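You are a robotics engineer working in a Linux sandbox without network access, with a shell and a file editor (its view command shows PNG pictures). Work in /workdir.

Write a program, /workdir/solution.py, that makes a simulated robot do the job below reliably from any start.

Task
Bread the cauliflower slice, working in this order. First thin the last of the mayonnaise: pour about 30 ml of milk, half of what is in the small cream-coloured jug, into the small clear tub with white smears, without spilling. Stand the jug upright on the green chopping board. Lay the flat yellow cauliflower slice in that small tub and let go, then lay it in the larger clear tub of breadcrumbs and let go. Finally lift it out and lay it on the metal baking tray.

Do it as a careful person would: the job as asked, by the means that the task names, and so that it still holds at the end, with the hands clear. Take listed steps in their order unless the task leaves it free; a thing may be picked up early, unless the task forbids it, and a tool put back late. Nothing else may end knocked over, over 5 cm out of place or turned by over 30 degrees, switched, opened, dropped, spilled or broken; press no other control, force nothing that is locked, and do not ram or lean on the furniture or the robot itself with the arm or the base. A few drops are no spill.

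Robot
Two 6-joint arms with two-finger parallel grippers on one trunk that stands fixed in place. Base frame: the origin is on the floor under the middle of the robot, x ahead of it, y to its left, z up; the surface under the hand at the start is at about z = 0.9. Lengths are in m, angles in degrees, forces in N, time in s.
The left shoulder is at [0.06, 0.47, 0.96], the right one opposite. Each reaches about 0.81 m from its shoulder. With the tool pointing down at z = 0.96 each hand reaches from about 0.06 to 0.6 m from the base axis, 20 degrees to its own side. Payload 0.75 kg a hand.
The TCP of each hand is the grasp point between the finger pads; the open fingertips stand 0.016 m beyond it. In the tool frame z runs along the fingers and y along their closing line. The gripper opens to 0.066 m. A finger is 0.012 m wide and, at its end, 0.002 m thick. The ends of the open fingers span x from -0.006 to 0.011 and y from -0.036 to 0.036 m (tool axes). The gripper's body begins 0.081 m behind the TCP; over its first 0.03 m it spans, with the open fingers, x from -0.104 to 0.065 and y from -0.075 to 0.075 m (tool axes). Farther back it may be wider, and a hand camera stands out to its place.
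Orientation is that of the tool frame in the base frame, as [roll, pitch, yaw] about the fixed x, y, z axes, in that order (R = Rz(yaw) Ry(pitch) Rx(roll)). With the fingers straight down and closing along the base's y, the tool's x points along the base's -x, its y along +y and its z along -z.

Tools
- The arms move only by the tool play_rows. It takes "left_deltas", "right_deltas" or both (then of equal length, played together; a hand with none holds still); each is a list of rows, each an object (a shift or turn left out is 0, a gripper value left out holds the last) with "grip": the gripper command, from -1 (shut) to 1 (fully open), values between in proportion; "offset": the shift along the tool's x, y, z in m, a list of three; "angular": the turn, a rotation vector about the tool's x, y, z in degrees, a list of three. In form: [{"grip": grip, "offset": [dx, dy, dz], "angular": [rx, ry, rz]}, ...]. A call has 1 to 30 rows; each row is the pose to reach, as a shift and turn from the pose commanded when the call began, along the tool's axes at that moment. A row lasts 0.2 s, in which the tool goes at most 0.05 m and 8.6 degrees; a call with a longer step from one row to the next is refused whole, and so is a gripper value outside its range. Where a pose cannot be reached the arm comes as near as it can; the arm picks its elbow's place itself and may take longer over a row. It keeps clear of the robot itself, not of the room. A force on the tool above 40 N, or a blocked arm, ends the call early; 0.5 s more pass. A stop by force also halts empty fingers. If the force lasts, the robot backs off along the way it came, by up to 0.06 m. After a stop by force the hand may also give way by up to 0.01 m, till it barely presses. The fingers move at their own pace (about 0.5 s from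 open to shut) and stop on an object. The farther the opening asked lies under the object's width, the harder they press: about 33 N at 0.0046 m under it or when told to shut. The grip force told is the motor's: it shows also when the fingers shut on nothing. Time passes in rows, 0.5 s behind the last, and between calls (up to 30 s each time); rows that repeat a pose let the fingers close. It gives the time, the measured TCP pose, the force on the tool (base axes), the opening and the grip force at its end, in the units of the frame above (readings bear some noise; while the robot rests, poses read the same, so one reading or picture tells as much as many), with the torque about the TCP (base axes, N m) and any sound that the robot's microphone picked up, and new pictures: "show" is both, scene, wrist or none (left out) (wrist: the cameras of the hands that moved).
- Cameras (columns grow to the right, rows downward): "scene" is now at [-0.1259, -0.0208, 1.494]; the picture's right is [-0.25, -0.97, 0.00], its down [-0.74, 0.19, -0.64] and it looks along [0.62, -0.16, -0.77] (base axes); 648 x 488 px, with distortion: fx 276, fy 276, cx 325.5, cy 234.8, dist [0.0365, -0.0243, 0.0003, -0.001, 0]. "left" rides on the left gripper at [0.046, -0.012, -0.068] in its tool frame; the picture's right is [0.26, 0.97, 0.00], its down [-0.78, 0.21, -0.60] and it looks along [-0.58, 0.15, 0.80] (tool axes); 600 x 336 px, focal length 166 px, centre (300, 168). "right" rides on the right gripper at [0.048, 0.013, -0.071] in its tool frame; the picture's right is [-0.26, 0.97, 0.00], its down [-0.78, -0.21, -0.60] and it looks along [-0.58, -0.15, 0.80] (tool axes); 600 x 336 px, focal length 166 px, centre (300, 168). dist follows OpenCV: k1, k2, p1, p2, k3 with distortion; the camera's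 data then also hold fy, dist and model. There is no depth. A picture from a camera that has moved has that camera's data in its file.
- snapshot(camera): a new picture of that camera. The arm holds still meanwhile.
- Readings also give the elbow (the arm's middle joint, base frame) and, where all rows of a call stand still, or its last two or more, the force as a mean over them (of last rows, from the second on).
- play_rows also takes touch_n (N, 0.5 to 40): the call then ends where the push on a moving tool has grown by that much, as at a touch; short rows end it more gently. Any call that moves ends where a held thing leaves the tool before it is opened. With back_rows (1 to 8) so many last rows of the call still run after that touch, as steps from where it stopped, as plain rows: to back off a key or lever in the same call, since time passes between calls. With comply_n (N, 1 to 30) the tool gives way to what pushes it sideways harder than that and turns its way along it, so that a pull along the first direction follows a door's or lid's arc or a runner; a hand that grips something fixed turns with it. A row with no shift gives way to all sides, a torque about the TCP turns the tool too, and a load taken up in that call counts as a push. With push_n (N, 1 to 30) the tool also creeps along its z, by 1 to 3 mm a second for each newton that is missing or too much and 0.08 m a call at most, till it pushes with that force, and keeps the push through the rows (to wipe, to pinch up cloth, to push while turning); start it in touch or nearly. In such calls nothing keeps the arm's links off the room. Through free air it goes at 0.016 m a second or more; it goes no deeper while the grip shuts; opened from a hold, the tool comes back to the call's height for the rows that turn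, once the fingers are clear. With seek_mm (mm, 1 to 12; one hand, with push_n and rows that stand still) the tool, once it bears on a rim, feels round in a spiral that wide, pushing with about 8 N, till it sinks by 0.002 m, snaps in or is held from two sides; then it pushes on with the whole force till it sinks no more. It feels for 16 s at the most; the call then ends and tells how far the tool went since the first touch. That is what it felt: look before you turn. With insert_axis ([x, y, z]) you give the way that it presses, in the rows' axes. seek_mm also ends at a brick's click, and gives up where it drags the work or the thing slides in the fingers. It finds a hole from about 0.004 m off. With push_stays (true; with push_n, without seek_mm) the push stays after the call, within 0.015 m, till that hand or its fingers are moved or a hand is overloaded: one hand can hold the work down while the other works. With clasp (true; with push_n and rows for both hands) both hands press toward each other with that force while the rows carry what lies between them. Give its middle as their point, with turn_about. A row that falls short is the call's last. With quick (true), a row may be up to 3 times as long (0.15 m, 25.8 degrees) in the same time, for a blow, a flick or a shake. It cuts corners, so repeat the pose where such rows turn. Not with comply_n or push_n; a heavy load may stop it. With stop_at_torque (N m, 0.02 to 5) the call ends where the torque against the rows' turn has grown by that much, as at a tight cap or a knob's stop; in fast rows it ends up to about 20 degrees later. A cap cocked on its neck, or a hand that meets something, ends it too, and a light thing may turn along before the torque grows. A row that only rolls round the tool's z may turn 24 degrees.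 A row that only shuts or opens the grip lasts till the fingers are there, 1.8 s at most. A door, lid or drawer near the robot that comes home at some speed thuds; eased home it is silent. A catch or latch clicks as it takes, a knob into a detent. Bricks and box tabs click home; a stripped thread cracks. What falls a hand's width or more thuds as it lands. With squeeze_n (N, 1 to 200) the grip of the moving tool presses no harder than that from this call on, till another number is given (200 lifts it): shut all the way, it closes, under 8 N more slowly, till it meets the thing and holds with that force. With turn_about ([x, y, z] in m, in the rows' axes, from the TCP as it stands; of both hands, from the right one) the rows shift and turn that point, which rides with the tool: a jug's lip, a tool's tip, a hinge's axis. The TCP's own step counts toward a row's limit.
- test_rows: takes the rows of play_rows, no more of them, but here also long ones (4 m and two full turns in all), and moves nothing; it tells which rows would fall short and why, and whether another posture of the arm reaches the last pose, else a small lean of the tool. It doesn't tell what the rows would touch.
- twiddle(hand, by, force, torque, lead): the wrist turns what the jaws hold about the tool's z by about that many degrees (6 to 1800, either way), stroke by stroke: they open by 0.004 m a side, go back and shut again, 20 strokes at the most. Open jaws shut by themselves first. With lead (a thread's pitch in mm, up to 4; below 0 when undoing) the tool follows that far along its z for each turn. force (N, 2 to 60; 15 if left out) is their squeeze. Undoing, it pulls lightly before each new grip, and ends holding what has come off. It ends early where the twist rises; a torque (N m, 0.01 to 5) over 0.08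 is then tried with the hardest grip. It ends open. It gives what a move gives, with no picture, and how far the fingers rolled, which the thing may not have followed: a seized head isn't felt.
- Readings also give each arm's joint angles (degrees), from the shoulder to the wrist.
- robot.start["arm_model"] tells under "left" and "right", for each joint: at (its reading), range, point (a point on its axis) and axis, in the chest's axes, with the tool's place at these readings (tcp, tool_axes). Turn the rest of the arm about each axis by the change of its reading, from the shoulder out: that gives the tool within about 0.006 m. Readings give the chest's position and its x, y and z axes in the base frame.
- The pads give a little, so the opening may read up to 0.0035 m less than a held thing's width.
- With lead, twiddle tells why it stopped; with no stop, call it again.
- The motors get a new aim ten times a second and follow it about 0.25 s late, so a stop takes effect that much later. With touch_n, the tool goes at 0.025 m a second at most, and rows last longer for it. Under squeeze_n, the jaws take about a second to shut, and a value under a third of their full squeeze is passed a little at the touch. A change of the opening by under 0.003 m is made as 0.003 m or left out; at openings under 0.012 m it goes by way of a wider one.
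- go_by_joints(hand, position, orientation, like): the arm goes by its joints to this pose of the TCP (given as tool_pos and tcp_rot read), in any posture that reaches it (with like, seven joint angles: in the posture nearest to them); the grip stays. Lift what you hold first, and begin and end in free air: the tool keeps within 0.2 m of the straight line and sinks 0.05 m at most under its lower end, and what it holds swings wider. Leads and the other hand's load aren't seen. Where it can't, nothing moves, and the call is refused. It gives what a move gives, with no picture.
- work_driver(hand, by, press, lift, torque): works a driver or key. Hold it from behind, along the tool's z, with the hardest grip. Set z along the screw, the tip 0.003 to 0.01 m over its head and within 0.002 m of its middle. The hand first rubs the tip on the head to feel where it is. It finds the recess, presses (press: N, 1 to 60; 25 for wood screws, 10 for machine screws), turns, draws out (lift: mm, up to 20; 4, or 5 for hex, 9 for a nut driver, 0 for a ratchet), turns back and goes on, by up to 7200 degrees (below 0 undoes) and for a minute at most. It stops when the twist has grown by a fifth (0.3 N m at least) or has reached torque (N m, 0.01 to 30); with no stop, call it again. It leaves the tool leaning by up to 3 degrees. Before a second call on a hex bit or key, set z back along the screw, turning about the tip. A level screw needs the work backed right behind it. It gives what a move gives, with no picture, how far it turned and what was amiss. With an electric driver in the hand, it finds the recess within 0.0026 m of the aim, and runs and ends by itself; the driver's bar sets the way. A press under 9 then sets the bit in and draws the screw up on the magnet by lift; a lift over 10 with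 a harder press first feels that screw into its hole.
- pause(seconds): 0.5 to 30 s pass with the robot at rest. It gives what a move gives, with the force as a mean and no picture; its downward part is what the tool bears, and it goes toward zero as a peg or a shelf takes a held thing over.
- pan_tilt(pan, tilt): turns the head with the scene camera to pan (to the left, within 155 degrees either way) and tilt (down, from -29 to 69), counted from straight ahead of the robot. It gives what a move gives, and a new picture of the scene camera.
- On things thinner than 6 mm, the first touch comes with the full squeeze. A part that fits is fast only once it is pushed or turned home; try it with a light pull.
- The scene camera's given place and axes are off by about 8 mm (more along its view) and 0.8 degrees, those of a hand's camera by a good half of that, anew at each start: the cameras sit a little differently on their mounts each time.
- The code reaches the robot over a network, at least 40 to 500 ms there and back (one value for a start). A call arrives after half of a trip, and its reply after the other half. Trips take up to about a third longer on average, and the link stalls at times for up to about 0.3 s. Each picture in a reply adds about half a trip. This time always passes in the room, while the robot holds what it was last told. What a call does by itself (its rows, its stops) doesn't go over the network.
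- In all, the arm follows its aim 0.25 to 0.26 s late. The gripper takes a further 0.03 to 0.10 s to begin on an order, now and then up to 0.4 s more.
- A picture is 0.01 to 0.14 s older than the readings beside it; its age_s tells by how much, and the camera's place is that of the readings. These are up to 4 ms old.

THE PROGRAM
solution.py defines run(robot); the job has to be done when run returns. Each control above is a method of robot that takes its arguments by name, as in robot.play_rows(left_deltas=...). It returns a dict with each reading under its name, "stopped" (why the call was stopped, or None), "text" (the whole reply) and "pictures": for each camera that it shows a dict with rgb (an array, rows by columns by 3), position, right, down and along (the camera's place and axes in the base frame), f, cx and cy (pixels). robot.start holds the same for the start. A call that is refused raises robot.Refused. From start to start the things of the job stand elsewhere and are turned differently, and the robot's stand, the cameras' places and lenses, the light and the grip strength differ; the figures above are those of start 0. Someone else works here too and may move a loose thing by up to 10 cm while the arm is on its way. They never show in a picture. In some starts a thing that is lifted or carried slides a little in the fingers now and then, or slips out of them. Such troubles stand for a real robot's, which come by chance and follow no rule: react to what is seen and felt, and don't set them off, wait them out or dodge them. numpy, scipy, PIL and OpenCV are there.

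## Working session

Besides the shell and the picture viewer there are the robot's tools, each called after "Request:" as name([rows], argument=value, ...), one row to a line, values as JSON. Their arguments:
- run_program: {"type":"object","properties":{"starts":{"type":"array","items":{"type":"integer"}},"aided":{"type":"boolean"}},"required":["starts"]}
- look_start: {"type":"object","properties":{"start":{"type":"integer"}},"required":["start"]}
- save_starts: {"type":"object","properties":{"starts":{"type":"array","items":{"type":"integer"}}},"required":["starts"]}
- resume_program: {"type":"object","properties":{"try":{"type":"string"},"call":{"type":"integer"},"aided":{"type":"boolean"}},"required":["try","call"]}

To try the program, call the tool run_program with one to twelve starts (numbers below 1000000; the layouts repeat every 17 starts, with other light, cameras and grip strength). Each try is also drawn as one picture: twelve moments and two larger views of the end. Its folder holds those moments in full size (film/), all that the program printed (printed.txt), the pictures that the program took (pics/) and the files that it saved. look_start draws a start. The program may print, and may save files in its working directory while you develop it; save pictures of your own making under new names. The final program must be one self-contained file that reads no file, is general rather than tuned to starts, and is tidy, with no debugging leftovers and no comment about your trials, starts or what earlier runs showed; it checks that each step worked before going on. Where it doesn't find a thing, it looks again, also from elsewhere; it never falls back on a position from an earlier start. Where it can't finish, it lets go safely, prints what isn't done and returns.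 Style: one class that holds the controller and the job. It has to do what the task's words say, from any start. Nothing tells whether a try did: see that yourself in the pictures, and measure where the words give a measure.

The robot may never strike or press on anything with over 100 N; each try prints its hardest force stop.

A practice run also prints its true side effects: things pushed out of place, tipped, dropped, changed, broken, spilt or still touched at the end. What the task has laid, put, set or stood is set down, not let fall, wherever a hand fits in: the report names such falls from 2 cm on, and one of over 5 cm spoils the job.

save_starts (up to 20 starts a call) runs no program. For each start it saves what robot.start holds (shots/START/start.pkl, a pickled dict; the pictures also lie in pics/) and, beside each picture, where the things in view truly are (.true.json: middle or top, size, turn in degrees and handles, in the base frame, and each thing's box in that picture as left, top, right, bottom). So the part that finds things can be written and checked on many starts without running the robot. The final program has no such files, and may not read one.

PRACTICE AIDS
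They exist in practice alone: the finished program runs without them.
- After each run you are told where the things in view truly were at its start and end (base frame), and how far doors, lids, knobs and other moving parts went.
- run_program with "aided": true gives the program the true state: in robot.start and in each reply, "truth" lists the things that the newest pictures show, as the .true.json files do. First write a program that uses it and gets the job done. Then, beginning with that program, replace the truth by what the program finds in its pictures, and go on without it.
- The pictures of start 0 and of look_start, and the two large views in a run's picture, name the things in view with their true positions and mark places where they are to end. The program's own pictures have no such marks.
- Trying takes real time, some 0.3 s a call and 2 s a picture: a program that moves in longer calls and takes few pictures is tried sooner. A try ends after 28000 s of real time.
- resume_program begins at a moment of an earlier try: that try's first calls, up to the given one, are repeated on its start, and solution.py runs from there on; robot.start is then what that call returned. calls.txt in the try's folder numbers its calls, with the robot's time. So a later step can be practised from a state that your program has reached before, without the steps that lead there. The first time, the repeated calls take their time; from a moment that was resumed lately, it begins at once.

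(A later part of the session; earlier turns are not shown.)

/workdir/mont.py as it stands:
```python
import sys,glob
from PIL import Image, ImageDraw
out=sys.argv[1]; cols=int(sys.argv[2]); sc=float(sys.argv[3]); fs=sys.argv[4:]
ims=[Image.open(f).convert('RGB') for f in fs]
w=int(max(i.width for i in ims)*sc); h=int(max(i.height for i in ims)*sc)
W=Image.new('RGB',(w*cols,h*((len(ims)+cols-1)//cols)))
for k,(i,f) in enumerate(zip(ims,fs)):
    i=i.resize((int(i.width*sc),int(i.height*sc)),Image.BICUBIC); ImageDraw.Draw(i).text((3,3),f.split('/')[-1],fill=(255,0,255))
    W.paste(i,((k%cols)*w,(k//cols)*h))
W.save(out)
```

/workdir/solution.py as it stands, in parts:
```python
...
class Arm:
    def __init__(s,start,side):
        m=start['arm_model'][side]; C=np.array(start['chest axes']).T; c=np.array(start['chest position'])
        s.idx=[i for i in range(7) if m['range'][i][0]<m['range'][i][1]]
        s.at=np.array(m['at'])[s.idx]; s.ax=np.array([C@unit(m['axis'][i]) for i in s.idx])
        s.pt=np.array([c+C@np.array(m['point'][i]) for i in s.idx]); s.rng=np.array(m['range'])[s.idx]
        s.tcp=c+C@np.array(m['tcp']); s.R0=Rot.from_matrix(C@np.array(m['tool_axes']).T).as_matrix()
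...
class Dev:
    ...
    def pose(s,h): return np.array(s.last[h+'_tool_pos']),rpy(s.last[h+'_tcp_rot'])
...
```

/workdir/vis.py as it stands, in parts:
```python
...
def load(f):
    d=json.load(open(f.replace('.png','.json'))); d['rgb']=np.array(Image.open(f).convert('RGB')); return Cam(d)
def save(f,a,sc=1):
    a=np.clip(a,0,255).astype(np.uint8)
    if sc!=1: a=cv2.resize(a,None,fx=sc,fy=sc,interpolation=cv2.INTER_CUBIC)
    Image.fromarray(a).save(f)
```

View /workdir/v/a.png

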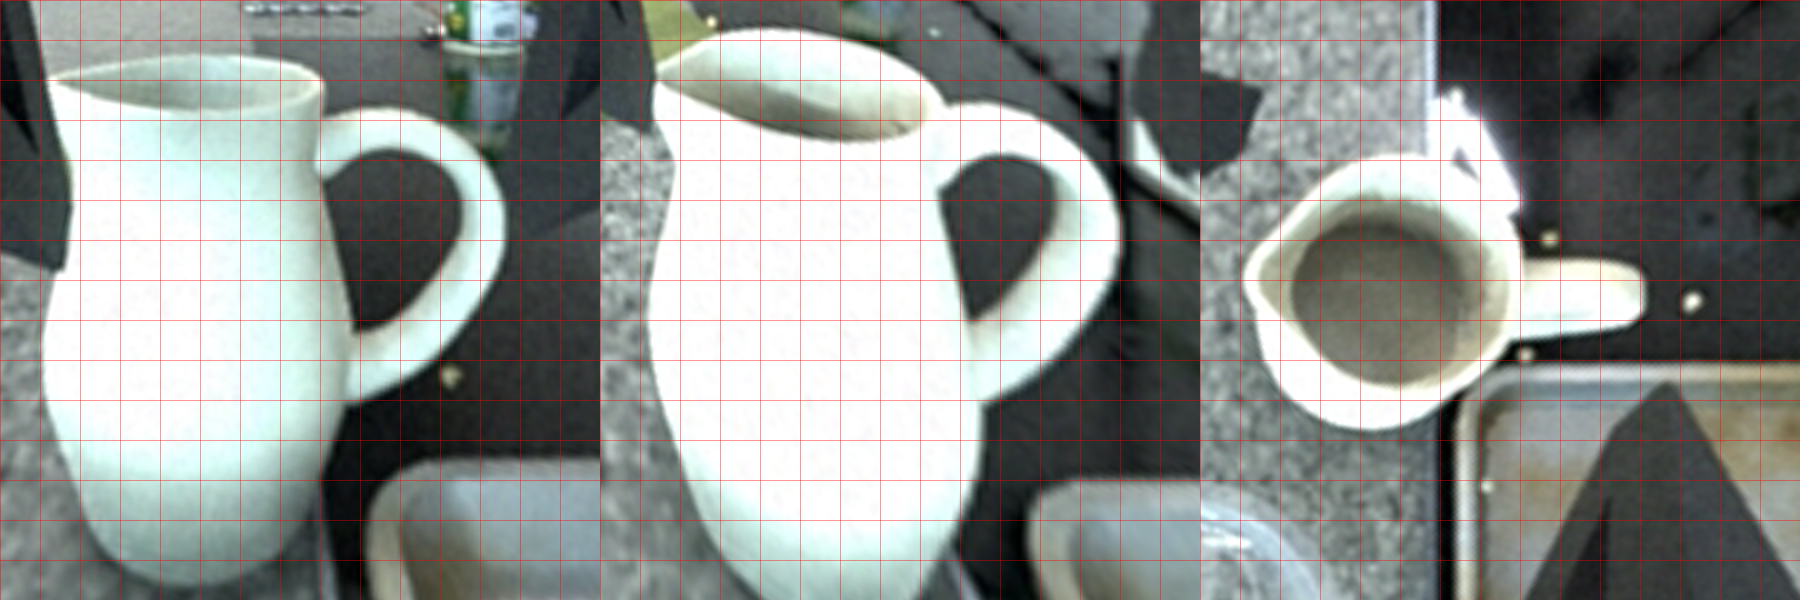

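```bash
cd /workdir
cat > p0.py <<'E'
"""Bread a cauliflower slice: thin the mayonnaise with milk, then dip, crumb and tray the slice."""
from types import SimpleNamespace as Record

import cv2
import numpy as np
from scipy.ndimage import map_coordinates
from scipy.optimize import least_squares
from scipy.spatial.transform import Rotation

COUNTER = 0.9
UP = np.array([0.0, 0.0, 1.0])
OPEN = 0.066
JOINTS = [0, 1, 3, 4, 5, 6]


# ---------------------------------------------------------------- geometry

def unit(v):
    v = np.asarray(v, float)
    return v / np.maximum(np.linalg.norm(v, axis=-1, keepdims=True), 1e-12)


def turn(vector):
    """Rotation matrix of a rotation vector in radians."""
    return cv2.Rodrigues(np.asarray(vector, float))[0]


def turn_vector(matrix):
    return Rotation.from_matrix(matrix).as_rotvec()


def yawed(degrees):
    return turn(np.radians(degrees) * UP)


def wrap(degrees, period=360.0):
    return (degrees + period / 2) % period - period / 2


def heading(v):
    return float(np.degrees(np.arctan2(v[1], v[0])))


def tool_axes(azimuth, pitch):
    """Tool frame that points toward `azimuth`, `pitch` below the level, and closes level."""
    return yawed(azimuth) @ turn([0, np.radians(90 + pitch), 0])


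def forward(arm, q):
    """TCP, tool axes, and each joint's axis and point, at the joint angles q."""
    R, t = np.eye(3), np.zeros(3)
    axes, points = np.empty((6, 3)), np.empty((6, 3))
    for i in range(6):
        axes[i], points[i] = R @ arm.axes[i], R @ arm.points[i] + t
        R = R @ turn(arm.axes[i] * np.radians(q[i] - arm.zero[i]))
        t = points[i] - R @ arm.points[i]
    return R @ arm.tcp + t, R @ arm.frame, axes, points


def inverse(arm, p, R, q):
    """Joint angles near q that give the pose, and how far off it they stay."""
    q = np.array(q, float)
    for _ in range(40):
        tcp, frame, axes, points = forward(arm, q)
        error = np.r_[p - tcp, 0.2 * turn_vector(R @ frame.T)]
        if np.linalg.norm(error) < 3e-5:
            break
        J = np.r_[np.cross(axes, tcp - points).T, 0.2 * axes.T]
        step = np.degrees(np.linalg.solve(J.T @ J + 1e-5 * np.eye(6), J.T @ error))
        q = np.clip(q + step * min(1, 20 / np.abs(step).max()), *arm.limits.T)
    return q, np.linalg.norm(error)


# ---------------------------------------------------------------- cameras

def camera(picture):
    axes = np.array([picture["right"], picture["down"], picture["along"]], float).T
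    return Record(rgb=np.asarray(picture["rgb"]), p=np.array(picture["position"], float),
                  R=Rotation.from_matrix(axes).as_matrix(),
                  f=np.array([picture["f"], picture.get("fy", picture["f"])], float),
                  c=np.array([picture["cx"], picture["cy"]], float) - 0.5,
                  dist=np.array(picture.get("dist", np.zeros(5)), float))


def placed(cam, p, R):
    return Record(**{**vars(cam), "p": p, "R": R})


def nudged(cam, change):
    """The camera shifted and turned a little along its own axes."""
    return placed(cam, cam.p + cam.R @ change[:3], cam.R @ turn(change[3:6]))


def project(cam, points):
    local = (np.asarray(points, float) - cam.p) @ cam.R
    depth = np.maximum(local[..., 2], 1e-3)
    x, y = local[..., 0] / depth, local[..., 1] / depth
    if cam.dist.any():
        k1, k2, p1, p2, k3 = cam.dist
        r = np.minimum(x * x + y * y, 2.5)
        gain = 1 + r * (k1 + r * (k2 + r * k3))
        x, y = (x * gain + 2 * p1 * x * y + p2 * (r + 2 * x * x),
                y * gain + 2 * p2 * x * y + p1 * (r + 2 * y * y))
    return np.stack([x, y], -1) * cam.f + cam.c


def on_level(cam, pixels, z):
    """Where the pixels' rays meet the level plane at height z."""
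    flat = (np.asarray(pixels, float) - cam.c) / cam.f
    if cam.dist.any():
        flat = cv2.undistortPoints(flat.reshape(-1, 1, 2), np.eye(3), cam.dist).reshape(flat.shape)
    rays = np.concatenate([flat, np.ones(flat.shape[:-1] + (1,))], -1) @ cam.R.T
    return cam.p + rays * ((z - cam.p[2]) / rays[..., 2:])


def in_view(cam, pixels, margin=2):
    size = np.array(cam.rgb.shape[1::-1])
    return np.all((pixels > margin) & (pixels < size - 1 - margin), axis=-1)


def sample(image, pixels):
    return map_coordinates(image, [pixels[..., 1], pixels[..., 0]], order=1, mode="nearest")


def plan_view(cam, low, high, z, step):
    """The picture redrawn on a level grid (rows along x), what of it is seen, and the grid."""
    x, y = np.meshgrid(np.arange(low[0], high[0], step), np.arange(low[1], high[1], step),
                       indexing="ij")
    grid = np.stack([x, y, np.full_like(x, z)], -1)
    pixels = project(cam, grid).astype(np.float32)
    rgb = cv2.remap(cam.rgb, pixels[..., 0], pixels[..., 1], cv2.INTER_LINEAR)
    return rgb.astype(np.float32), in_view(cam, pixels, 1), grid


def blur(image, sigma):
    return cv2.GaussianBlur(np.asarray(image, np.float32), (0, 0), sigma)


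def grain(cam, low, high, step):
    """The counter's speckle in plan view, evened out in contrast."""
    rgb, seen, grid = plan_view(cam, low, high, COUNTER, step)
    light = np.log(rgb.mean(2) + 10)
    speckle = blur(light, 0.0016 / step) - blur(light, 0.005 / step)
    speckle /= np.sqrt(blur(speckle ** 2, 0.008 / step) + 0.012 ** 2)
    smooth = blur(rgb, 0.003 / step)
    seen &= (smooth.mean(2) > 45) & (np.ptp(smooth, axis=2) < 0.28 * smooth.max(2))
    seen &= np.linalg.norm(grid - cam.p, axis=-1) < 3 * (cam.p[2] - COUNTER)
    return (speckle * seen).astype(np.float32), seen, grid


def match_counter(cam, scene, reach):
    """Pixels of the hand's and of the scene camera that show the same spots of the counter."""
    step, half = 0.0015, 14
    radius = int(reach / step)
    size = 1.6 * (cam.p[2] - COUNTER) + reach + 0.03
    ours, seen, grid = grain(cam, cam.p - size, cam.p + size, step)
    theirs = grain(scene, cam.p - size, cam.p + size, step)[0]
    whole = cv2.blur(seen.astype(np.float32), (2 * half + 1,) * 2) > 0.85
    edge, pairs = half + radius, []
    for i in range(edge, len(ours) - edge, 14):
        for j in range(edge, ours.shape[1] - edge, 14):
            if not whole[i, j]:
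                continue
            fit = cv2.matchTemplate(theirs[i - edge:i + edge + 1, j - edge:j + edge + 1],
                                    ours[i - half:i + half + 1, j - half:j + half + 1], cv2.TM_CCORR)
            a, b = np.unravel_index(fit.argmax(), fit.shape)
            if fit[a, b] > 0.33 * (2 * half + 1) ** 2 and 0 < min(a, b) and max(a, b) < 2 * radius:
                shift = np.array([a + summit(fit[a - 1:a + 2, b]), b + summit(fit[a, b - 1:b + 2]), radius])
                pairs.append([grid[i, j], grid[i, j] + (shift - radius) * step])
    if len(pairs) < 12:
        return None
    pairs = np.array(pairs)
    agree = cv2.findHomography(pairs[:, 0, :2] * 1000, pairs[:, 1, :2] * 1000, cv2.RANSAC, 1.2)[1]
    if agree is None or agree.sum() < 12:
        return None
    pairs = pairs[agree.ravel() > 0]
    pairs = pairs[::len(pairs) // 80 + 1]
    return project(cam, pairs[:, 0]), project(scene, pairs[:, 1])


def summit(three):
    """Offset of a parabola's top from the middle of three values."""
    return 0.5 * (three[0] - three[2]) / min(three[0] - 2 * three[1] + three[2], -1e-9)


def outward(cam, points, normals):
    """Pixels of outline points, and the directions in the picture across the outline."""
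    local = (points - cam.p) @ cam.R
    across = normals @ cam.R
    across = across - local * ((across * local).sum(-1) / (local * local).sum(-1))[..., None]
    return project(cam, points), unit(across[..., :2])


def find_edges(image, pixels, across, reach):
    """The steepest fall of the image near each pixel along `across`: its place and height."""
    offsets = np.arange(-reach - 0.75, reach + 0.76, 0.25)
    values = sample(image, pixels[:, None] + offsets[:, None] * across[:, None])
    fall = values[:, :-6] - values[:, 6:]
    best = (fall * (1 - 0.3 * (offsets[3:-3] / reach) ** 2)).argmax(1)
    return pixels + offsets[best + 3, None] * across, fall[np.arange(len(best)), best]


# ---------------------------------------------------------------- shapes

def finger_outline(opening):
    """Points of both fingertips' outline as the hand's camera sees it, with inward normals."""
    points, normals = [], []
    for side in (1, -1):
        y = side * opening / 2
        edges = [([-0.0034, y + side * 0.0003, 0.013], [-0.0184, y + side * 0.0044, -0.029], 12),
                 ([-0.0007, y, 0.016], [0.0057, y, 0.016], 5),
                 ([0.0077, y + side * 0.0037, 0.014], [0.0124, y + side * 0.0126, -0.008], 10)]
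        for start, end, count in edges:
            inward = np.cross(np.subtract(end, start), np.subtract(start, [0.05, 0.013, -0.071]))
            inward *= np.sign(inward @ (np.array([0.001, y + side * 0.002, 0.006]) - start))
            points.append(np.linspace(start, end, count))
            normals.append(np.tile(unit(inward), (count, 1)))
    return np.vstack(points), np.vstack(normals)


JUG_HEIGHTS = np.array([0, 0.008, 0.02, 0.028, 0.035, 0.042, 0.05, 0.062, 0.072, 0.082, 0.091, 0.1])
JUG_RADII = np.array([265, 302, 342, 365, 374, 372, 357, 329, 308, 297, 301, 310]) * 1e-4
JUG_LIP = np.array([-0.0385, 0, 0.1])
HANDLE = np.array([[0.040, 0.0865], [0.049, 0.088], [0.058, 0.086], [0.066, 0.080], [0.0705, 0.071],
                   [0.0712, 0.063], [0.068, 0.054], [0.062, 0.0455], [0.055, 0.038], [0.047, 0.032]])


def jug_radius(z, angle):
    """Outer radius of the jug at height z; the handle is at angle 0, the spout opposite."""
    spout = np.exp(-(wrap(np.degrees(angle) + 180) / 24) ** 2) * np.clip((z - 0.078) / 0.022, 0, 1) ** 1.3
    return np.interp(z, JUG_HEIGHTS, JUG_RADII) + 0.0075 * spout


def jug_mesh():
    """Quadrilaterals of the jug's body and handle in its own frame."""
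    z, a = np.meshgrid(np.linspace(0, 0.1, 21), np.linspace(0, 2 * np.pi, 49), indexing="ij")
    body = np.stack([jug_radius(z, a) * np.cos(a), jug_radius(z, a) * np.sin(a), z], -1)
    line = np.vstack([[0.028, 0.081], HANDLE, [0.036, 0.027]])
    out = unit(np.gradient(line, axis=0)) @ [[0, 1], [-1, 0]]
    b = np.linspace(0, 2 * np.pi, 13)
    flat = line[:, None] + 0.005 * out[:, None] * np.cos(b)[:, None]
    handle = np.stack([flat[..., 0], 0 * flat[..., 0] + 0.0075 * np.sin(b), flat[..., 1]], -1)
    return [np.stack([g[:-1, :-1], g[1:, :-1], g[1:, 1:], g[:-1, 1:]], 2).reshape(-1, 4, 3)
            for g in (body, handle)]


JUG_BODY, JUG_HANDLE = jug_mesh()


def jug_outline(cam, p, R):
    """Points of the jug (in its own frame) on its outline, their pixels and outward directions."""
    quads = np.vstack([JUG_BODY, JUG_HANDLE])
    pixels = project(cam, quads @ R.T + p)
    low = pixels.min((0, 1)) - 3
    scale = 240 / (pixels.max((0, 1)) + 3 - low).max()
    drawn = (pixels - low) * scale
    mask = np.zeros((241, 241), np.uint8)
    for quad in np.round(drawn * 16).astype(np.int32):
        cv2.fillConvexPoly(mask, quad, 1, shift=4)
    cv2.fillConvexPoly(mask, cv2.convexHull(np.round(drawn[:48, 0]).astype(np.int32)), 1)
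    cv2.fillConvexPoly(mask, cv2.convexHull(np.round(drawn[912:960, 1]).astype(np.int32)), 1)
    corners, index = np.unique(quads.reshape(-1, 3).round(5), axis=0, return_index=True)
    drawn = drawn.reshape(-1, 2)[index]
    soft = blur(mask, 2)
    cover = sample(soft, drawn)
    across = -unit(np.stack([sample(g, drawn) for g in np.gradient(soft)[::-1]], -1))
    order = np.argsort(cover)[:(cover < 0.68).sum()]
    keep = order[np.unique((drawn[order] // 6) @ [1, 1000], return_index=True)[1]]
    return corners[keep], pixels.reshape(-1, 2)[index][keep], across[keep]


def fit_jug(cams, pose_of, guess, spread, reaches=(6, 4, 2.5, 2)):
    """Fit the parameters of pose_of to the jug's outline; gives them and the share that fits."""
    x = np.array(guess, float)
    images = [np.log(blur(cam.rgb.mean(2), 0.6) + 60) for cam in cams]
    for reach in reaches:
        seen, total = [], 0
        for cam, image in zip(cams, images):
            points, pixels, across = jug_outline(cam, *pose_of(x))
            edges, fall = find_edges(image, pixels, across, reach * (1 if cam.f[0] < 200 else 0.5))
            clear = in_view(cam, pixels, 4) & (sample(cam.free, pixels) > 0.5)
            total += clear.sum()
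            good = clear & (fall > 0.06)
            seen.append((cam, points[good], edges[good], across[good]))

        def misfit(x):
            p, R = pose_of(x)
            return np.concatenate([((project(cam, points @ R.T + p) - edges) * across).sum(1) / 0.6
                                   for cam, points, edges, across in seen] + [(x - guess) / spread])

        result = least_squares(misfit, x, loss="cauchy", x_scale=spread)
        x = result.x
    return x, (np.abs(result.fun[:-len(x)]) < 1.7).sum() / max(total, 20)


def standing(x, z=COUNTER):
    return np.array([x[0], x[1], z]), yawed(x[2])


E
cat > p1.py <<'E'
class Cook:
    """The controller and the job."""

    def __init__(self, robot):
        self.robot = robot
        self.now = robot.start
        self.arms = {hand: self.read_arm(hand) for hand in ("left", "right")}
        self.scene_error = np.zeros(6)
        self.map = None

    # ------------------------------------------------------------ the arms

    def read_arm(self, hand):
        start = self.robot.start
        model, chest = start["arm_model"][hand], np.array(start["chest axes"]).T
        origin = np.array(start["chest position"])
        return Record(zero=np.array(model["at"])[JOINTS], limits=np.array(model["range"])[JOINTS],
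                      axes=unit(np.array(model["axis"])[JOINTS] @ chest.T),
                      points=np.array(model["point"])[JOINTS] @ chest.T + origin,
                      tcp=chest @ model["tcp"] + origin,
                      frame=Rotation.from_matrix(chest @ np.array(model["tool_axes"]).T).as_matrix(),
                      error=np.zeros(18), aim=None, way=np.zeros(6), views=[], fingers=[])

    def read_pose(self, hand):
        return (np.array(self.now[hand + "_tool_pos"]),
                Rotation.from_euler("xyz", self.now[hand + "_tcp_rot"], degrees=True).as_matrix())

    def joints(self, hand):
        """The joint angles as read, made finer by the reading of the tool's pose."""
        rough = np.array(self.now[hand + "_joint angles"])[JOINTS]
        return inverse(self.arms[hand], *self.read_pose(hand), rough)[0]

    def true_pose(self, hand, q=None, error=None):
        """Where the tool truly is. The errors: joint offsets, arm's foot, fingers, camera."""
        arm = self.arms[hand]
        error = arm.error if error is None else error
        p, R = forward(arm, (self.joints(hand) if q is None else q) + error[:6])[:2]
        return p + error[6:9] + R @ error[9:12], R

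    def solve(self, hand, p, R, q):
        """Joint readings near q at which the tool truly has this pose, or None."""
        arm = self.arms[hand]
        q, miss = inverse(arm, p - arm.error[6:9] - R @ arm.error[9:12], R, q + arm.error[:6])
        q = q - arm.error[:6]
        inside = np.all(np.abs(q - arm.limits.mean(1)) < np.ptp(arm.limits, axis=1) / 2 - 4)
        return q if miss < 3e-4 and inside and q[2] > 14 else None

    def trace(self, hand, poses, q, step=0.02, angle=4.0):
        """Joint path from q straight through the poses, or None where the arm can't follow."""
        path = []
        p, R = self.true_pose(hand, q)
        for goal, frame in poses:
            swing = turn_vector(frame @ R.T)
            count = int(max(np.linalg.norm(goal - p) / step, np.degrees(np.linalg.norm(swing)) / angle)) + 1
            for share in np.arange(1, count + 1) / count:
                after = self.solve(hand, p + share * (goal - p), turn(share * swing) @ R, q)
                if after is None or np.abs(after - q).max() > 22:
                    return None
                q = after
                path.append(q)
            p, R = goal, frame
        return np.array(path)

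    def lag(self, hand, q, way):
        """How far friction keeps each joint from its aim; it grows with the weight it lifts."""
        points = forward(self.arms[hand], q)[3]
        shoulder, elbow = (np.linalg.norm((points[5] - points[j])[:2]) for j in (1, 2))
        lifting = np.array([0.12, 0.55 + 3.5 * shoulder, 0.2 + 2.0 * elbow, 0, 0, 0])
        return np.where(way < 0, lifting, np.where(way > 0, [-0.12, 0, 0, 0, 0, 0], 0))

    def play(self, hand, aims, **options):
        """Send aims of the joints as rows; tells whether they ran to their end."""
        arm = self.arms[hand]
        poses, last = [], arm.aim
        for aim in aims:
            (p0, R0), (p1, R1) = forward(arm, last)[:2], forward(arm, aim)[:2]
            parts = int(max(np.linalg.norm(p1 - p0) / 0.04,
                            np.degrees(np.linalg.norm(turn_vector(R1 @ R0.T))) / 7.5)) + 1
            poses += [last + (aim - last) * k / parts for k in range(1, parts + 1)]
            last = aim
        for first in range(0, len(poses), 30):
            p0, R0 = forward(arm, arm.aim)[:2]
            rows = []
            for q in poses[first:first + 30]:
                p, R = forward(arm, q)[:2]
                rows.append({"offset": (R0.T @ (p - p0)).tolist(),
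                             "angular": np.degrees(turn_vector(R0.T @ R)).tolist()})
            self.now = self.robot.play_rows(**{hand + "_deltas": rows}, **options)
            arm.aim = q
            if self.now["stopped"]:
                return False
        return True

    def follow(self, hand, path, **options):
        """Run along a joint path, each joint aimed ahead by its friction."""
        arm = self.arms[hand]
        last, aims = self.joints(hand), []
        held = last - arm.aim
        for q in path:
            moving = np.abs(q - last) > 0.15
            arm.way = np.where(moving, np.sign(q - last), arm.way)
            last = np.where(moving, q, last)
            held = np.where(moving, self.lag(hand, q, arm.way), held)
            held[3:] = 0
            aims.append(q - held)
        return self.play(hand, aims, **options)

    def move(self, hand, *poses, step=0.02, angle=4.0, within=None, **options):
        path = self.trace(hand, poses, self.joints(hand), step, angle)
        if path is None:
            raise RuntimeError("the arm can't reach a place that it needs")
        done = self.follow(hand, path, **options)
        if done and within:
            self.settle(hand, *poses[-1], within)
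        return done

    def settle(self, hand, p, R, within):
        """Work the tool onto the pose against the joints' friction."""
        arm = self.arms[hand]
        for _ in range(6):
            q = self.joints(hand)
            at, frame = self.true_pose(hand, q)
            off = np.linalg.norm(at - p)
            self.note("settle", np.round((at - p) * 1000, 1), np.round(np.degrees(turn_vector(frame @ R.T)), 1))
            goal = self.solve(hand, p, R, q)
            if off < within or goal is None:
                break
            way = np.where(np.abs(goal - q) > 0.06, np.sign(goal - q), 0)
            aim = np.where(way == arm.way, arm.aim + goal - q, goal - self.lag(hand, goal, way))
            aim = np.where(way == 0, arm.aim, aim)
            aim[[0, 3, 4, 5]] = goal[[0, 3, 4, 5]]
            arm.way = np.where(way == 0, arm.way, way)
            self.play(hand, [aim])
        return off

    def swing(self, hand, q):
        """Go through free air by the joints to the posture q."""
        arm = self.arms[hand]
        p, R = forward(arm, q)[:2]
        self.now = self.robot.go_by_joints(
            hand=hand, position=p.tolist(), like=np.insert(q, 2, 0).tolist(),
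            orientation=Rotation.from_matrix(R).as_euler("xyz", degrees=True).tolist())
        arm.aim, arm.way = inverse(arm, p, R, self.joints(hand))[0], np.zeros(6)

    def grip(self, hand, opening, rows=1, **options):
        row = {"grip": float(np.clip(2 * opening / OPEN - 1, -1, 1))}
        self.now = self.robot.play_rows(**{hand + "_deltas": [row] * rows}, **options)
        return self.now[hand + "_opening"]

    def park(self, hand):
        side = 1 if hand == "left" else -1
        q = self.solve(hand, np.array([0.29, side * 0.6, 1.18]), tool_axes(side * 30, 88),
                       np.array([-30, -20, 90, 0, 100, 0.0]))
        self.swing(hand, q)

    # ------------------------------------------------------------ cameras and calibration

    def scene(self):
        cam = nudged(camera(self.robot.snapshot(camera="scene")["pictures"]["scene"]), self.scene_error)
        cam.free = np.ones(cam.rgb.shape[:2], np.float32)
        return cam

    def look(self, hand, learn=True):
        """A picture of the hand's camera, in its true place. It also improves the calibration."""
        arm = self.arms[hand]
        cam = camera(self.robot.snapshot(camera=hand)["pictures"][hand])
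        p, R = self.read_pose(hand)
        if not hasattr(arm, "mount"):
            arm.mount = placed(cam, R.T @ (cam.p - p), R.T @ cam.R)
        view = Record(cam=cam, q=self.joints(hand), opening=self.now[hand + "_opening"])
        if learn:
            if len(arm.fingers) < 4 and view.opening > OPEN - 0.002:
                self.find_fingers(hand, view)
            for reach in ((0.06, 0.012, 0.005) if not arm.views else (0.02, 0.005)[len(arm.views) > 3:]):
                view.pairs = match_counter(self.hand_camera(hand, view), nudged(self.map, self.scene_error), reach)
                if view.pairs is None:
                    break
                self.calibrate(hand, arm.views + [view])
            else:
                arm.views.append(view)
        cam = self.hand_camera(hand, view)
        cam.free = self.beside_fingers(hand, view)
        return cam

    def hand_camera(self, hand, view, error=None):
        arm = self.arms[hand]
        error = arm.error if error is None else error
        p, R = self.true_pose(hand, view.q, error)
        mount = nudged(arm.mount, error[12:])
        return placed(view.cam, p + R @ mount.p, R @ mount.R)

    def beside_fingers(self, hand, view):
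        """Mask of the picture's part that the fingers don't hide."""
        arm = self.arms[hand]
        mount = nudged(arm.mount, arm.error[12:])
        free = np.ones(view.cam.rgb.shape[:2], np.uint8)
        for side in (1, -1):
            corners = np.array([[-0.0023, 0, 0.016], [0.0073, 0, 0.016], [0.0073, 0.003, 0.016],
                                [-0.027, 0.006, -0.05], [0.02, 0.028, -0.04], [0.031, 0.002, -0.042],
                                [0.031, 0.028, -0.042], [0.02, 0.04, -0.065], [-0.027, 0.04, -0.07]])
            corners[:, 1] = side * (corners[:, 1] + view.opening / 2)
            cv2.fillConvexPoly(free, cv2.convexHull(project(mount, corners).astype(np.int32)), 0)
        return cv2.erode(free, np.ones((7, 7), np.uint8)).astype(np.float32)

    def find_fingers(self, hand, view):
        """Measure the fingertips' outline: it tells how the camera sits on the hand."""
        arm = self.arms[hand]
        image = np.log(blur(view.cam.rgb.mean(2), 0.6) + 15)
        points, normals = finger_outline(view.opening)
        across = outward(arm.mount, points, normals)[1]
        steps = np.arange(-0.015, 0.0151, 0.001)
        shifts = np.stack(np.meshgrid(steps, steps, steps), -1).reshape(-1, 1, 3)
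        pixels = project(arm.mount, points - shifts)
        contrast = sample(image, pixels - 2 * across) - sample(image, pixels + 2 * across)
        pixels = pixels[np.minimum(contrast, 0.5).mean(1).argmax()]
        edges, fall = find_edges(np.exp(image), pixels, -np.negative(across), 2.5)
        good = fall > 15
        if good.mean() > 0.6:
            arm.fingers.append((points[good], edges[good], across[good]))

    def calibrate(self, hand, views):
        """Find the errors of the arm and the cameras that make all their pictures agree."""
        arm = self.arms[hand]
        spread = np.r_[[2.5] * 6, 0.003, 0.003, 0.002, [0.002] * 3, [0.004] * 3, [0.008] * 3,
                       [0.008] * 3, [0.014] * 3]
        prior = np.zeros(24)
        if hand == "left":
            prior[18:], spread[18:] = self.scene_error, 1e-6

        def misfit(x):
            scene, mount = nudged(self.map, x[18:]), nudged(arm.mount, x[12:18])
            parts = [(x - prior) / spread]
            for view in views[-12:]:
                gap = (on_level(self.hand_camera(hand, view, x[:18]), view.pairs[0], COUNTER)
                       - on_level(scene, view.pairs[1], COUNTER))
                parts.append(gap[:, :2].ravel() / 0.0015)
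            for points, edges, across in arm.fingers:
                parts.append(((project(mount, points) - edges) * across).sum(1) / 0.6)
            return np.concatenate(parts)

        result = least_squares(misfit, np.r_[arm.error, self.scene_error], x_scale=spread,
                               loss="soft_l1", max_nfev=12)
        arm.error, self.scene_error = result.x[:18], result.x[18:]
        self.note("calib", len(views), len(views[-1].pairs[0]), len(arm.fingers), np.round(result.x[:6], 1), np.round(result.x[6:15] * 1000, 1), np.round(result.x[18:21] * 1000, 1), np.round(np.sqrt(np.mean(result.fun ** 2)), 2))

    def note(self, *words):
        print(round(self.now["clock"], 1), *words)

E
cat > mk.sh <<'E'
#!/bin/bash
cat p0.py p1.py "$@" > solution.py
E
cat > x1.py <<'E'
import pickle
from PIL import Image
def dump(name,obj): pickle.dump(obj,open(name+'.pkl','wb'))
def overlay(name,cam,p,R):
    S=2; im=cv2.resize(cam.rgb,None,fx=S,fy=S,interpolation=cv2.INTER_CUBIC)
    im[cv2.resize(cam.free,None,fx=S,fy=S)<0.5,2]=120
    for u in jug_outline(cam,p,R)[1]: cv2.circle(im,tuple(((u+0.5)*S).astype(int)),1,(255,0,0),-1)
    Image.fromarray(im).save(name+'.png')
def run(robot):
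    np.set_printoptions(suppress=True,linewidth=200)
    c=Cook(robot); h='right'
    T={t['name']:t for t in robot.start['truth'] if 'centre' in t}
    c.park('left'); c.park('right')
    c.now=robot.pan_tilt(pan=-12,tilt=47); c.map=camera(c.now['pictures']['scene'])
    sc=c.scene()
    jug=np.r_[np.array(T['milk jug']['centre'][:2])-[0.02,0],0]
    c.move(h,(np.array([0.36,-0.4,1.1]),tool_axes(10,100)),step=0.035); c.look(h)
    c.move(h,(np.array([0.34,-0.22,1.05]),tool_axes(75,100)),step=0.035); c.look(h)
    c.move(h,(np.array([0.34,-0.12,1.08]),tool_axes(10,85)),step=0.035); v1=c.look(h)
    J=standing(jug)[0]
    c.move(h,(J+[0.02,-0.09,0.14],tool_axes(80,55)),step=0.035); v2=c.look(h)
    jug,sh=fit_jug([v1,v2],standing,jug,np.array([0.02,0.02,30])); print('jug',jug,sh)
    overlay('o1',v1,*standing(jug)); overlay('o2',v2,*standing(jug))
    J,RJ=standing(jug); R=RJ@tool_axes(85,25); G=J+RJ@[0.068,0.0,0.064]
    c.grip(h,0.04)
    c.move(h,(G-0.06*R[:,2],R),within=0.002); v3=c.look(h)
    jug,sh=fit_jug([v2,v3],standing,jug,np.array([0.02,0.02,30])); print('jug',jug,sh)
    overlay('o3',v3,*standing(jug))
    J,RJ=standing(jug); R=RJ@tool_axes(85,25); G=J+RJ@[0.068,0.0,0.064]
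    c.move(h,(G-0.03*R[:,2],R),step=0.008,within=0.0015)
    c.move(h,(G,R),step=0.008,within=0.0015); v=c.look(h,False); overlay('o4',v,*standing(jug)); print(c.joints(h))
    print(c.grip(h,0,rows=4),c.now['text']); v=c.look(h,False); overlay('o5',v,*standing(jug))
    c.move(h,(G+0.03*UP,R),step=0.008,within=0.003); print(c.now['right_opening']); v=c.look(h,False); overlay('o6',v,J+0.03*UP,RJ); c.scene()
    c.robot=None; dump('state',vars(c)); dump('jug',(J,RJ,G,R))
E
./mk.sh x1.py; python3 -c "
exec(open('solution.py').read())
import pickle
st=pickle.load(open('shots/0/start.pkl','rb'))
c=Cook(Record(start=st)); print(np.round(tool_axes(0,90),2))
for h,side in(('left',1),('right',-1)): print(c.solve(h, np.array([0.29, side * 0.6, 1.18]), tool_axes(side * 30, 88),np.array([-30, -20, 90, 0, 100, 0.0])))
cam=camera(st['pictures']['right']); p,R=c.read_pose('right'); c.arms['right'].mount=placed(cam,R.T@(cam.p-p),R.T@cam.R)
c.find_fingers('right',Record(cam=cam,opening=0.066)); print([len(f[0]) for f in c.arms['right'].fingers])
"
```

```text
[[-1.  0.  0.]
 [ 0.  1.  0.]
 [-0.  0. -1.]]
[-2.95283529e+01 -1.50131666e+01  8.25998456e+01 -1.65636689e-02
  1.10466651e+02  4.23324633e-01]
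[-2.94402754e+01 -1.50026566e+01  8.25897093e+01 -1.59095506e-02
  1.10465267e+02  4.98492651e-01]
[50]
```

```bash
cd /workdir; sed -i 's/-np.negative(across)/across/' p1.py; ./mk.sh x1.py
```

```text
(no output)
```

Request:
run_program(starts=[0], aided=true)

```text
start 0: the program ran to its end; ended at 68 s after 34 calls; force stops 0; side effects: milk jug is still touched; picture: runs/005_start0/film.png
truly, at the start (base frame, m): milk jug middle [0.518, -0.04, 0.95], turned 0.0 degrees; mayonnaise tub middle [0.42, -0.17, 0.92], turned -90.0 degrees; chopping board top [0.388, 0.211, 0.907], turned 16.0 degrees; narrow cauliflower slice middle [0.3, -0.01, 0.908], turned 67.0 degrees; mayo tub top [0.42, -0.17, 0.904], turned -90.0 degrees; crumb tub top [0.336, -0.48, 0.904], turned -87.0 degrees; tray top [0.67, -0.25, 0.904], turned -90.0 degrees; crumb tub middle [0.336, -0.48, 0.926], turned -87.0 degrees; chopping board middle [0.388, 0.211, 0.903], turned 16.0 degrees; top right drawer unit drawer middle [0.459, -0.4, 0.781], slid to 0.0 (shut 0.0, open 0.475)
truly, at the end (base frame, m): milk jug middle [0.526, -0.036, 0.961], turned 5.0 degrees; mayonnaise tub middle [0.42, -0.17, 0.92], turned -90.0 degrees; chopping board top [0.388, 0.211, 0.907], turned 16.0 degrees; narrow cauliflower slice middle [0.3, -0.01, 0.908], turned 67.0 degrees; mayo tub top [0.42, -0.17, 0.904], turned -90.0 degrees; crumb tub top [0.336, -0.48, 0.904], turned -87.0 degrees; tray top [0.67, -0.25, 0.904], turned -90.0 degrees; herb jar middle [0.73, 0.05, 0.967], turned -90.0 degrees; herb jar lid middle [0.73, 0.05, 1.028], turned -90.0 degrees; baking tray middle [0.67, -0.25, 0.909], turned -90.0 degrees; topping canister lid middle [0.827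, 0.078, 1.011], turned -70.0 degrees; grated topping canister middle [0.827, 0.078, 0.956], turned -70.0 degrees; chopping board middle [0.388, 0.211, 0.903], turned 16.0 degrees; breadcrumb canister lid middle [0.9, -0.13, 1.019], turned -100.0 degrees; breadcrumb canister middle [0.9, -0.13, 0.96], turned -100.0 degrees; spare lid middle [0.85, 0.155, 0.906], turned -90.0 degrees
truly, parts that move: top right drawer unit drawer slides from 0 (shut) to 475 (open) mm: 0 at the start, 0 to 0 on the way, 0 at the end
-0.  -0.1  0.1  0.   0.1 -1.9 -1.3  6.6] [-0.5 -3.3  0.1] 0.49
18.6 calib 2 67 2 [ 1.   1.1 -1.4 -2.9 -0.6  0.1] [-0.9  0.1 -0.   2.5  1.   0.2 -2.2 -1.2  6.6] [-0.9 -7.   3.8] 0.51
18.6 calib 2 69 2 [ 1.   1.3 -1.6 -3.  -0.5  0.1] [-0.9  0.  -0.   2.9  1.   0.2 -2.2 -1.2  6.6] [-1.3 -6.7  4.1] 0.51
29.0 calib 3 67 3 [ 1.   1.2 -1.6 -3.  -0.2  0.2] [-0.7 -0.2  0.1  1.7  0.9 -0.2 -2.3 -1.4  6.6] [-2.4 -6.9  0.7] 0.46
29.0 calib 3 68 3 [ 0.9  1.3 -1.8 -3.  -0.1  0.2] [-0.7 -0.2  0.1  1.9  1.  -0.3 -2.3 -1.4  6.6] [-2.5 -7.1  0.8] 0.46
38.5 calib 4 45 4 [ 0.9  0.6 -0.7 -2.7 -0.6  0.1] [-0.8  0.1  0.8  1.3  0.9  1.1 -1.8 -1.4  6.8] [-0.2 -6.8  3.3] 0.46
38.5 calib 4 42 4 [ 1.   0.5 -0.4 -2.7 -0.7  0.2] [-0.9  0.2  0.7  1.3  0.7  0.4 -1.9 -1.4  6.8] [ 0.  -6.6  3.9] 0.46
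jug [ 0.50163029 -0.04175617 -0.93421264] 0.8148148148148148
47.4 settle [-1.2  0.5 -3.7] [-0.7  0.   0.2]
48.4 settle [ 0.6 -0.   0.7] [-0.2 -0.4  0.1]
jug [ 0.50182099 -0.04188541 -0.69473631] 0.8309859154929577
50.9 settle [-1.7  0.2 -3. ] [-0.2  0.1  0.3]
51.8 settle [0.  0.8 0.9] [ 0.  -0.4  0.2]
53.4 settle [ 0.4 -0.2 -4.2] [-0.3 -0.2  0.2]
54.3 settle [-1.4 -1.4 -7.4] [-0.6  0.5  0.1]
55.2 settle [ 1.7 -0.1  1.5] [-0.  -0.4  0. ]
56.1 settle [ 0.9 -0.7 -0.5] [-0.1 -0.1  0.1]
[ 25.54105023  46.79535559  56.72282142  71.4123814   56.06473014 -89.95663586]
0.0127 clock: 58.7
left_tool_pos: [0.2906, 0.6005, 1.1773]
left_tcp_rot: [-180.0, 1.4, -150.2]
left_ft_force: [-0.8, -0.6, -0.6]
left_mean force: [-1.11, -0.55, -0.52]
left_torque: [0.01, 0.03, 0.0]
left_opening: 0.066
left_grip_force: 0.0
left_joint angles: [-29.5, -14.7, 0.0, 82.8, 0.0, 110.5, 0.3]
left_elbow: [0.0442, 0.4611, 1.2649]
right_tool_pos: [0.5733, -0.048, 0.9802]
right_tcp_rot: [173.0, 67.5, -103.1]
right_ft_force: [4.5, 3.0, -2.4]
right_mean force: [8.12, 4.31, -2.89]
right_torque: [-0.03, 0.3, -0.21]
right_opening: 0.0127
right_grip_force: 33.1
right_joint angles: [25.7, 46.2, 0.0, 57.1, 71.7, 56.3, -88.5]
right_elbow: [0.2919, -0.3579, 1.125]
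right joints allow a turn about the tool's z of: [260.0, -80.0]
chest position: [0.0001, -0.0001, 0.96]
chest axes: [[1.0, 0.0, 0.0001], [0.0, 1.0, 0.0], [-0.0001, 0.0, 1.0]]
head pan, tilt: [-12.1, 47.1]
61.3 settle [ 0.5  1.2 -4. ] [-0.5 -0.3  0.1]
62.2 settle [ 0.4  0.4 -3.6] [-0.5 -0.3  0.2]
63.1 settle [ 0.1 -0.1 -3.6] [-0.5 -0.3  0.3]
64.0 settle [-0.3 -0.6 -3.6] [-0.6 -0.3  0.3]
64.9 settle [-0.5 -1.1 -3.5] [-0.8 -0.1  0.4]
65.8 settle [-1.6 -1.8 -1.9] [-0.9 -0.3  0.2]
0.0094
```

```bash
cd /workdir
D=runs/005_start0; python3 mont.py v/a.png 3 0.52 $D/o[1-6].png; python3 -c "
from PIL import Image; import glob
a=Image.open('v/a.png'); W=Image.new('RGB',(a.width,a.height+400)); W.paste(a,(0,0))
f=sorted(glob.glob('$D/pics/*scene.png'))[-1]; W.paste(Image.open(f).crop((220,120,420,253)).resize((600,400),Image.BICUBIC),(0,a.height))
W.paste(Image.open('$D/film.png').resize((900,400)),(600,a.height)); W.save('v/a.png'); print(Image.open('$D/film.png').size, Image.open(sorted(glob.glob('$D/film/*'))[-1]).size)"
```

```text
(1280, 1000) (640, 400)
```

View /workdir/v/a.png

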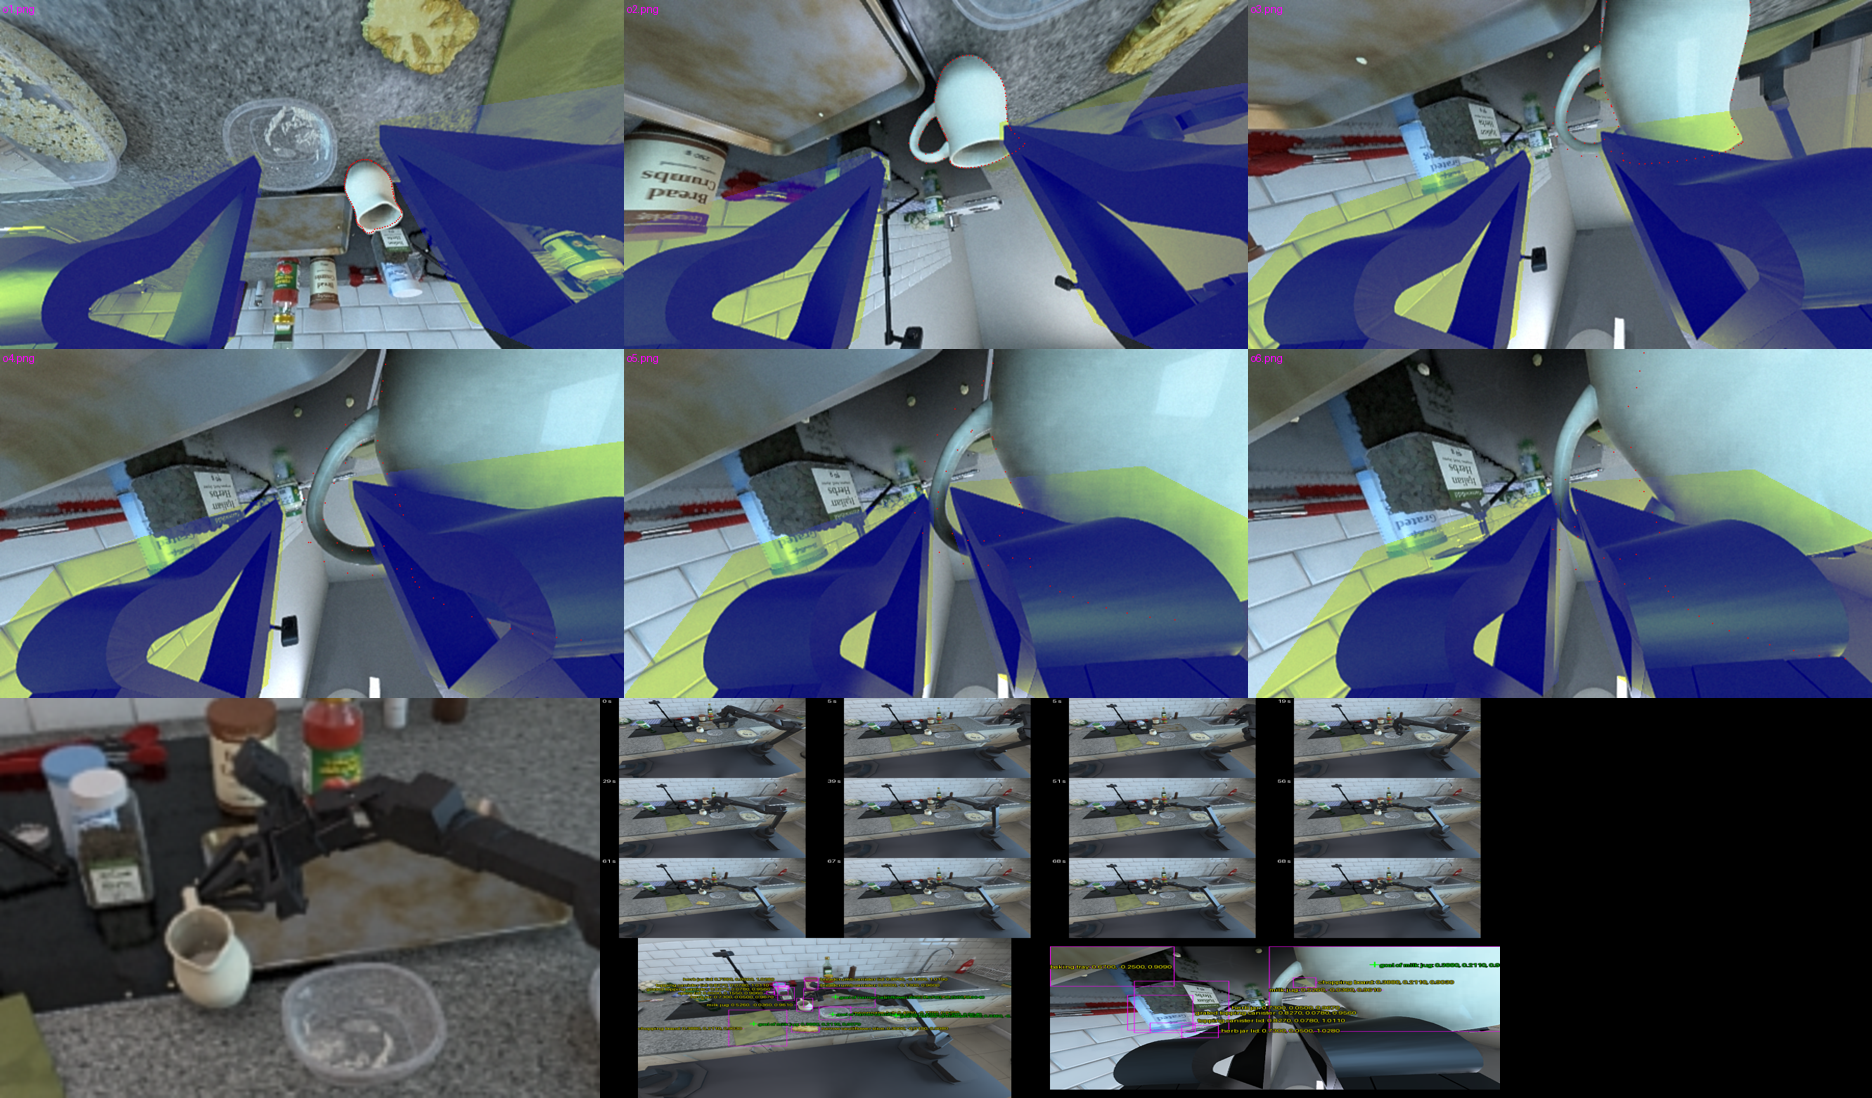

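```bash
cd /workdir; sed -n '1,/^def run/p' x1.py | sed '$d' > x0.py; cat >> x0.py <<'E'
def restore(robot,path):
    c=Cook.__new__(Cook); vars(c).update(pickle.load(open(path,'rb'))); c.robot=robot; c.now=robot.start; return c
def jt(r):
    return [(t['centre'],t['yaw'],t['tilt'],t['foot_top_z'],t['handles'],{k:v for k,v in t.items() if k not in('name','centre','yaw','tilt','foot_top_z','handles','size','box')}) for t in r.get('truth',[]) if t['name']=='milk jug']
np.set_printoptions(suppress=True,linewidth=200)
E
cat > x2.py <<'E'
def run(robot):
    c=restore(robot,'/workdir/runs/005_start0/state.pkl'); h='right'
    J,RJ,G,R=pickle.load(open('/workdir/runs/005_start0/jug.pkl','rb'))
    c.move(h,(G+0.12*UP,R),step=0.01); r=robot.snapshot(camera='scene'); print(jt(r),c.now['right_opening'],c.true_pose(h)[0])
    c.now=robot.pause(seconds=5); r=robot.snapshot(camera='scene'); print(jt(r),c.now['right_opening'])
    lip=R.T@(J+RJ@JUG_LIP-G); Rg=RJ.T@R
    def pose(L,yaw,tilt):
        Rt=yawed(yaw)@turn([0,-np.radians(tilt),0])@Rg; return L-Rt@lip,Rt
    L=np.array([0.42,-0.18,1.1])
    c.move(h,pose(L,-50,0),pose(L,-100,0),step=0.015); print(c.joints(h))
    c.move('left',(np.array([0.36,0.2,1.15]),tool_axes(-60,60)),(np.array([0.38,-0.04,1.08]),tool_axes(-60,60)),step=0.03)
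    for tilt,z in [(20,1.07),(35,1.04),(45,1.02),(50,1.01),(55,1.0),(60,0.99),(65,0.99),(70,0.99),(75,0.99),(80,0.99),(85,0.99)]:
        L[2]=z; c.move(h,pose(L,-100,tilt),step=0.01,angle=2); c.now=robot.pause(seconds=1)
        r=robot.snapshot(camera='scene'); print(tilt,jt(r),c.now['right_opening'],np.round(c.joints(h)),c.now['text'].split('head pan')[1][20:]); robot.snapshot(camera='left'); robot.snapshot(camera='right')
    L[2]=1.08; c.move(h,pose(L,-100,10),step=0.01,angle=3)
    r=robot.snapshot(camera='scene'); print(jt(r),r['truth']); robot.snapshot(camera='left')
E
./mk.sh x0.py x2.py; tail -3 runs/005_start0/calls.txt
```

```text
32 66.8 s play_rows
33 67.0 s snapshot
34 68.0 s snapshot
```

Request:
resume_program(try="005_start0", call=34, aided=true)

```text
start 0: the program crashed; ended at 77 s after 4 calls; force stops 0; side effects: milk jug is still touched; picture: runs/006_start0/film.png
truly, at the start (base frame, m): milk jug middle [0.518, -0.04, 0.95], turned 0.0 degrees; mayonnaise tub middle [0.42, -0.17, 0.92], turned -90.0 degrees; chopping board top [0.388, 0.211, 0.907], turned 16.0 degrees; narrow cauliflower slice middle [0.3, -0.01, 0.908], turned 67.0 degrees; mayo tub top [0.42, -0.17, 0.904], turned -90.0 degrees; crumb tub top [0.336, -0.48, 0.904], turned -87.0 degrees; tray top [0.67, -0.25, 0.904], turned -90.0 degrees; crumb tub middle [0.336, -0.48, 0.926], turned -87.0 degrees; chopping board middle [0.388, 0.211, 0.903], turned 16.0 degrees; top right drawer unit drawer middle [0.459, -0.4, 0.781], slid to 0.0 (shut 0.0, open 0.475)
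truly, at the end (base frame, m): milk jug middle [0.525, -0.037, 1.045], turned 5.0 degrees; mayonnaise tub middle [0.42, -0.17, 0.92], turned -90.0 degrees; chopping board top [0.388, 0.211, 0.907], turned 16.0 degrees; narrow cauliflower slice middle [0.3, -0.01, 0.908], turned 67.0 degrees; mayo tub top [0.42, -0.17, 0.904], turned -90.0 degrees; crumb tub top [0.336, -0.48, 0.904], turned -87.0 degrees; tray top [0.67, -0.25, 0.904], turned -90.0 degrees; herb jar lid middle [0.73, 0.05, 1.028], turned -90.0 degrees; herb jar middle [0.73, 0.05, 0.967], turned -90.0 degrees; baking tray middle [0.67, -0.25, 0.909], turned -90.0 degrees; topping canister lid middle [0.827, 0.078, 1.011], turned -70.0 degrees; grated topping canister middle [0.827, 0.078, 0.956], turned -70.0 degrees; breadcrumb canister lid middle [0.9, -0.13, 1.019], turned -100.0 degrees; chopping board middle [0.388, 0.211, 0.903], turned 16.0 degrees; lid middle [0.87, -0.24, 1.054], turned -80.0 degrees; breadcrumb canister middle [0.9, -0.13, 0.96], turned -100.0 degrees
truly, parts that move: top right drawer unit drawer slides from 0 (shut) to 475 (open) mm: 0 at the start, 0 to 0 on the way, 0 at the end
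[([0.525, -0.037, 1.045], 5.0, 20, [0.975, 1.115], [[0.571, -0.031, 1.074]], {})] 0.0094 [ 0.57170533 -0.0430082   1.07333367]
[([0.525, -0.037, 1.045], 5.0, 20, [0.975, 1.116], [[0.572, -0.031, 1.074]], {})] 0.0094
Traceback (most recent call last):
  File "solution.py", line 570, in run
    c.move(h,pose(L,-50,0),pose(L,-100,0),step=0.015); print(c.joints(h))
    ~~~~~~^^^^^^^^^^^^^^^^^^^^^^^^^^^^^^^^^^^^^^^^^^^
  File "solution.py", line 410, in move
    raise RuntimeError("the arm can't reach a place that it needs")
RuntimeError: the arm can't reach a place that it needs
```

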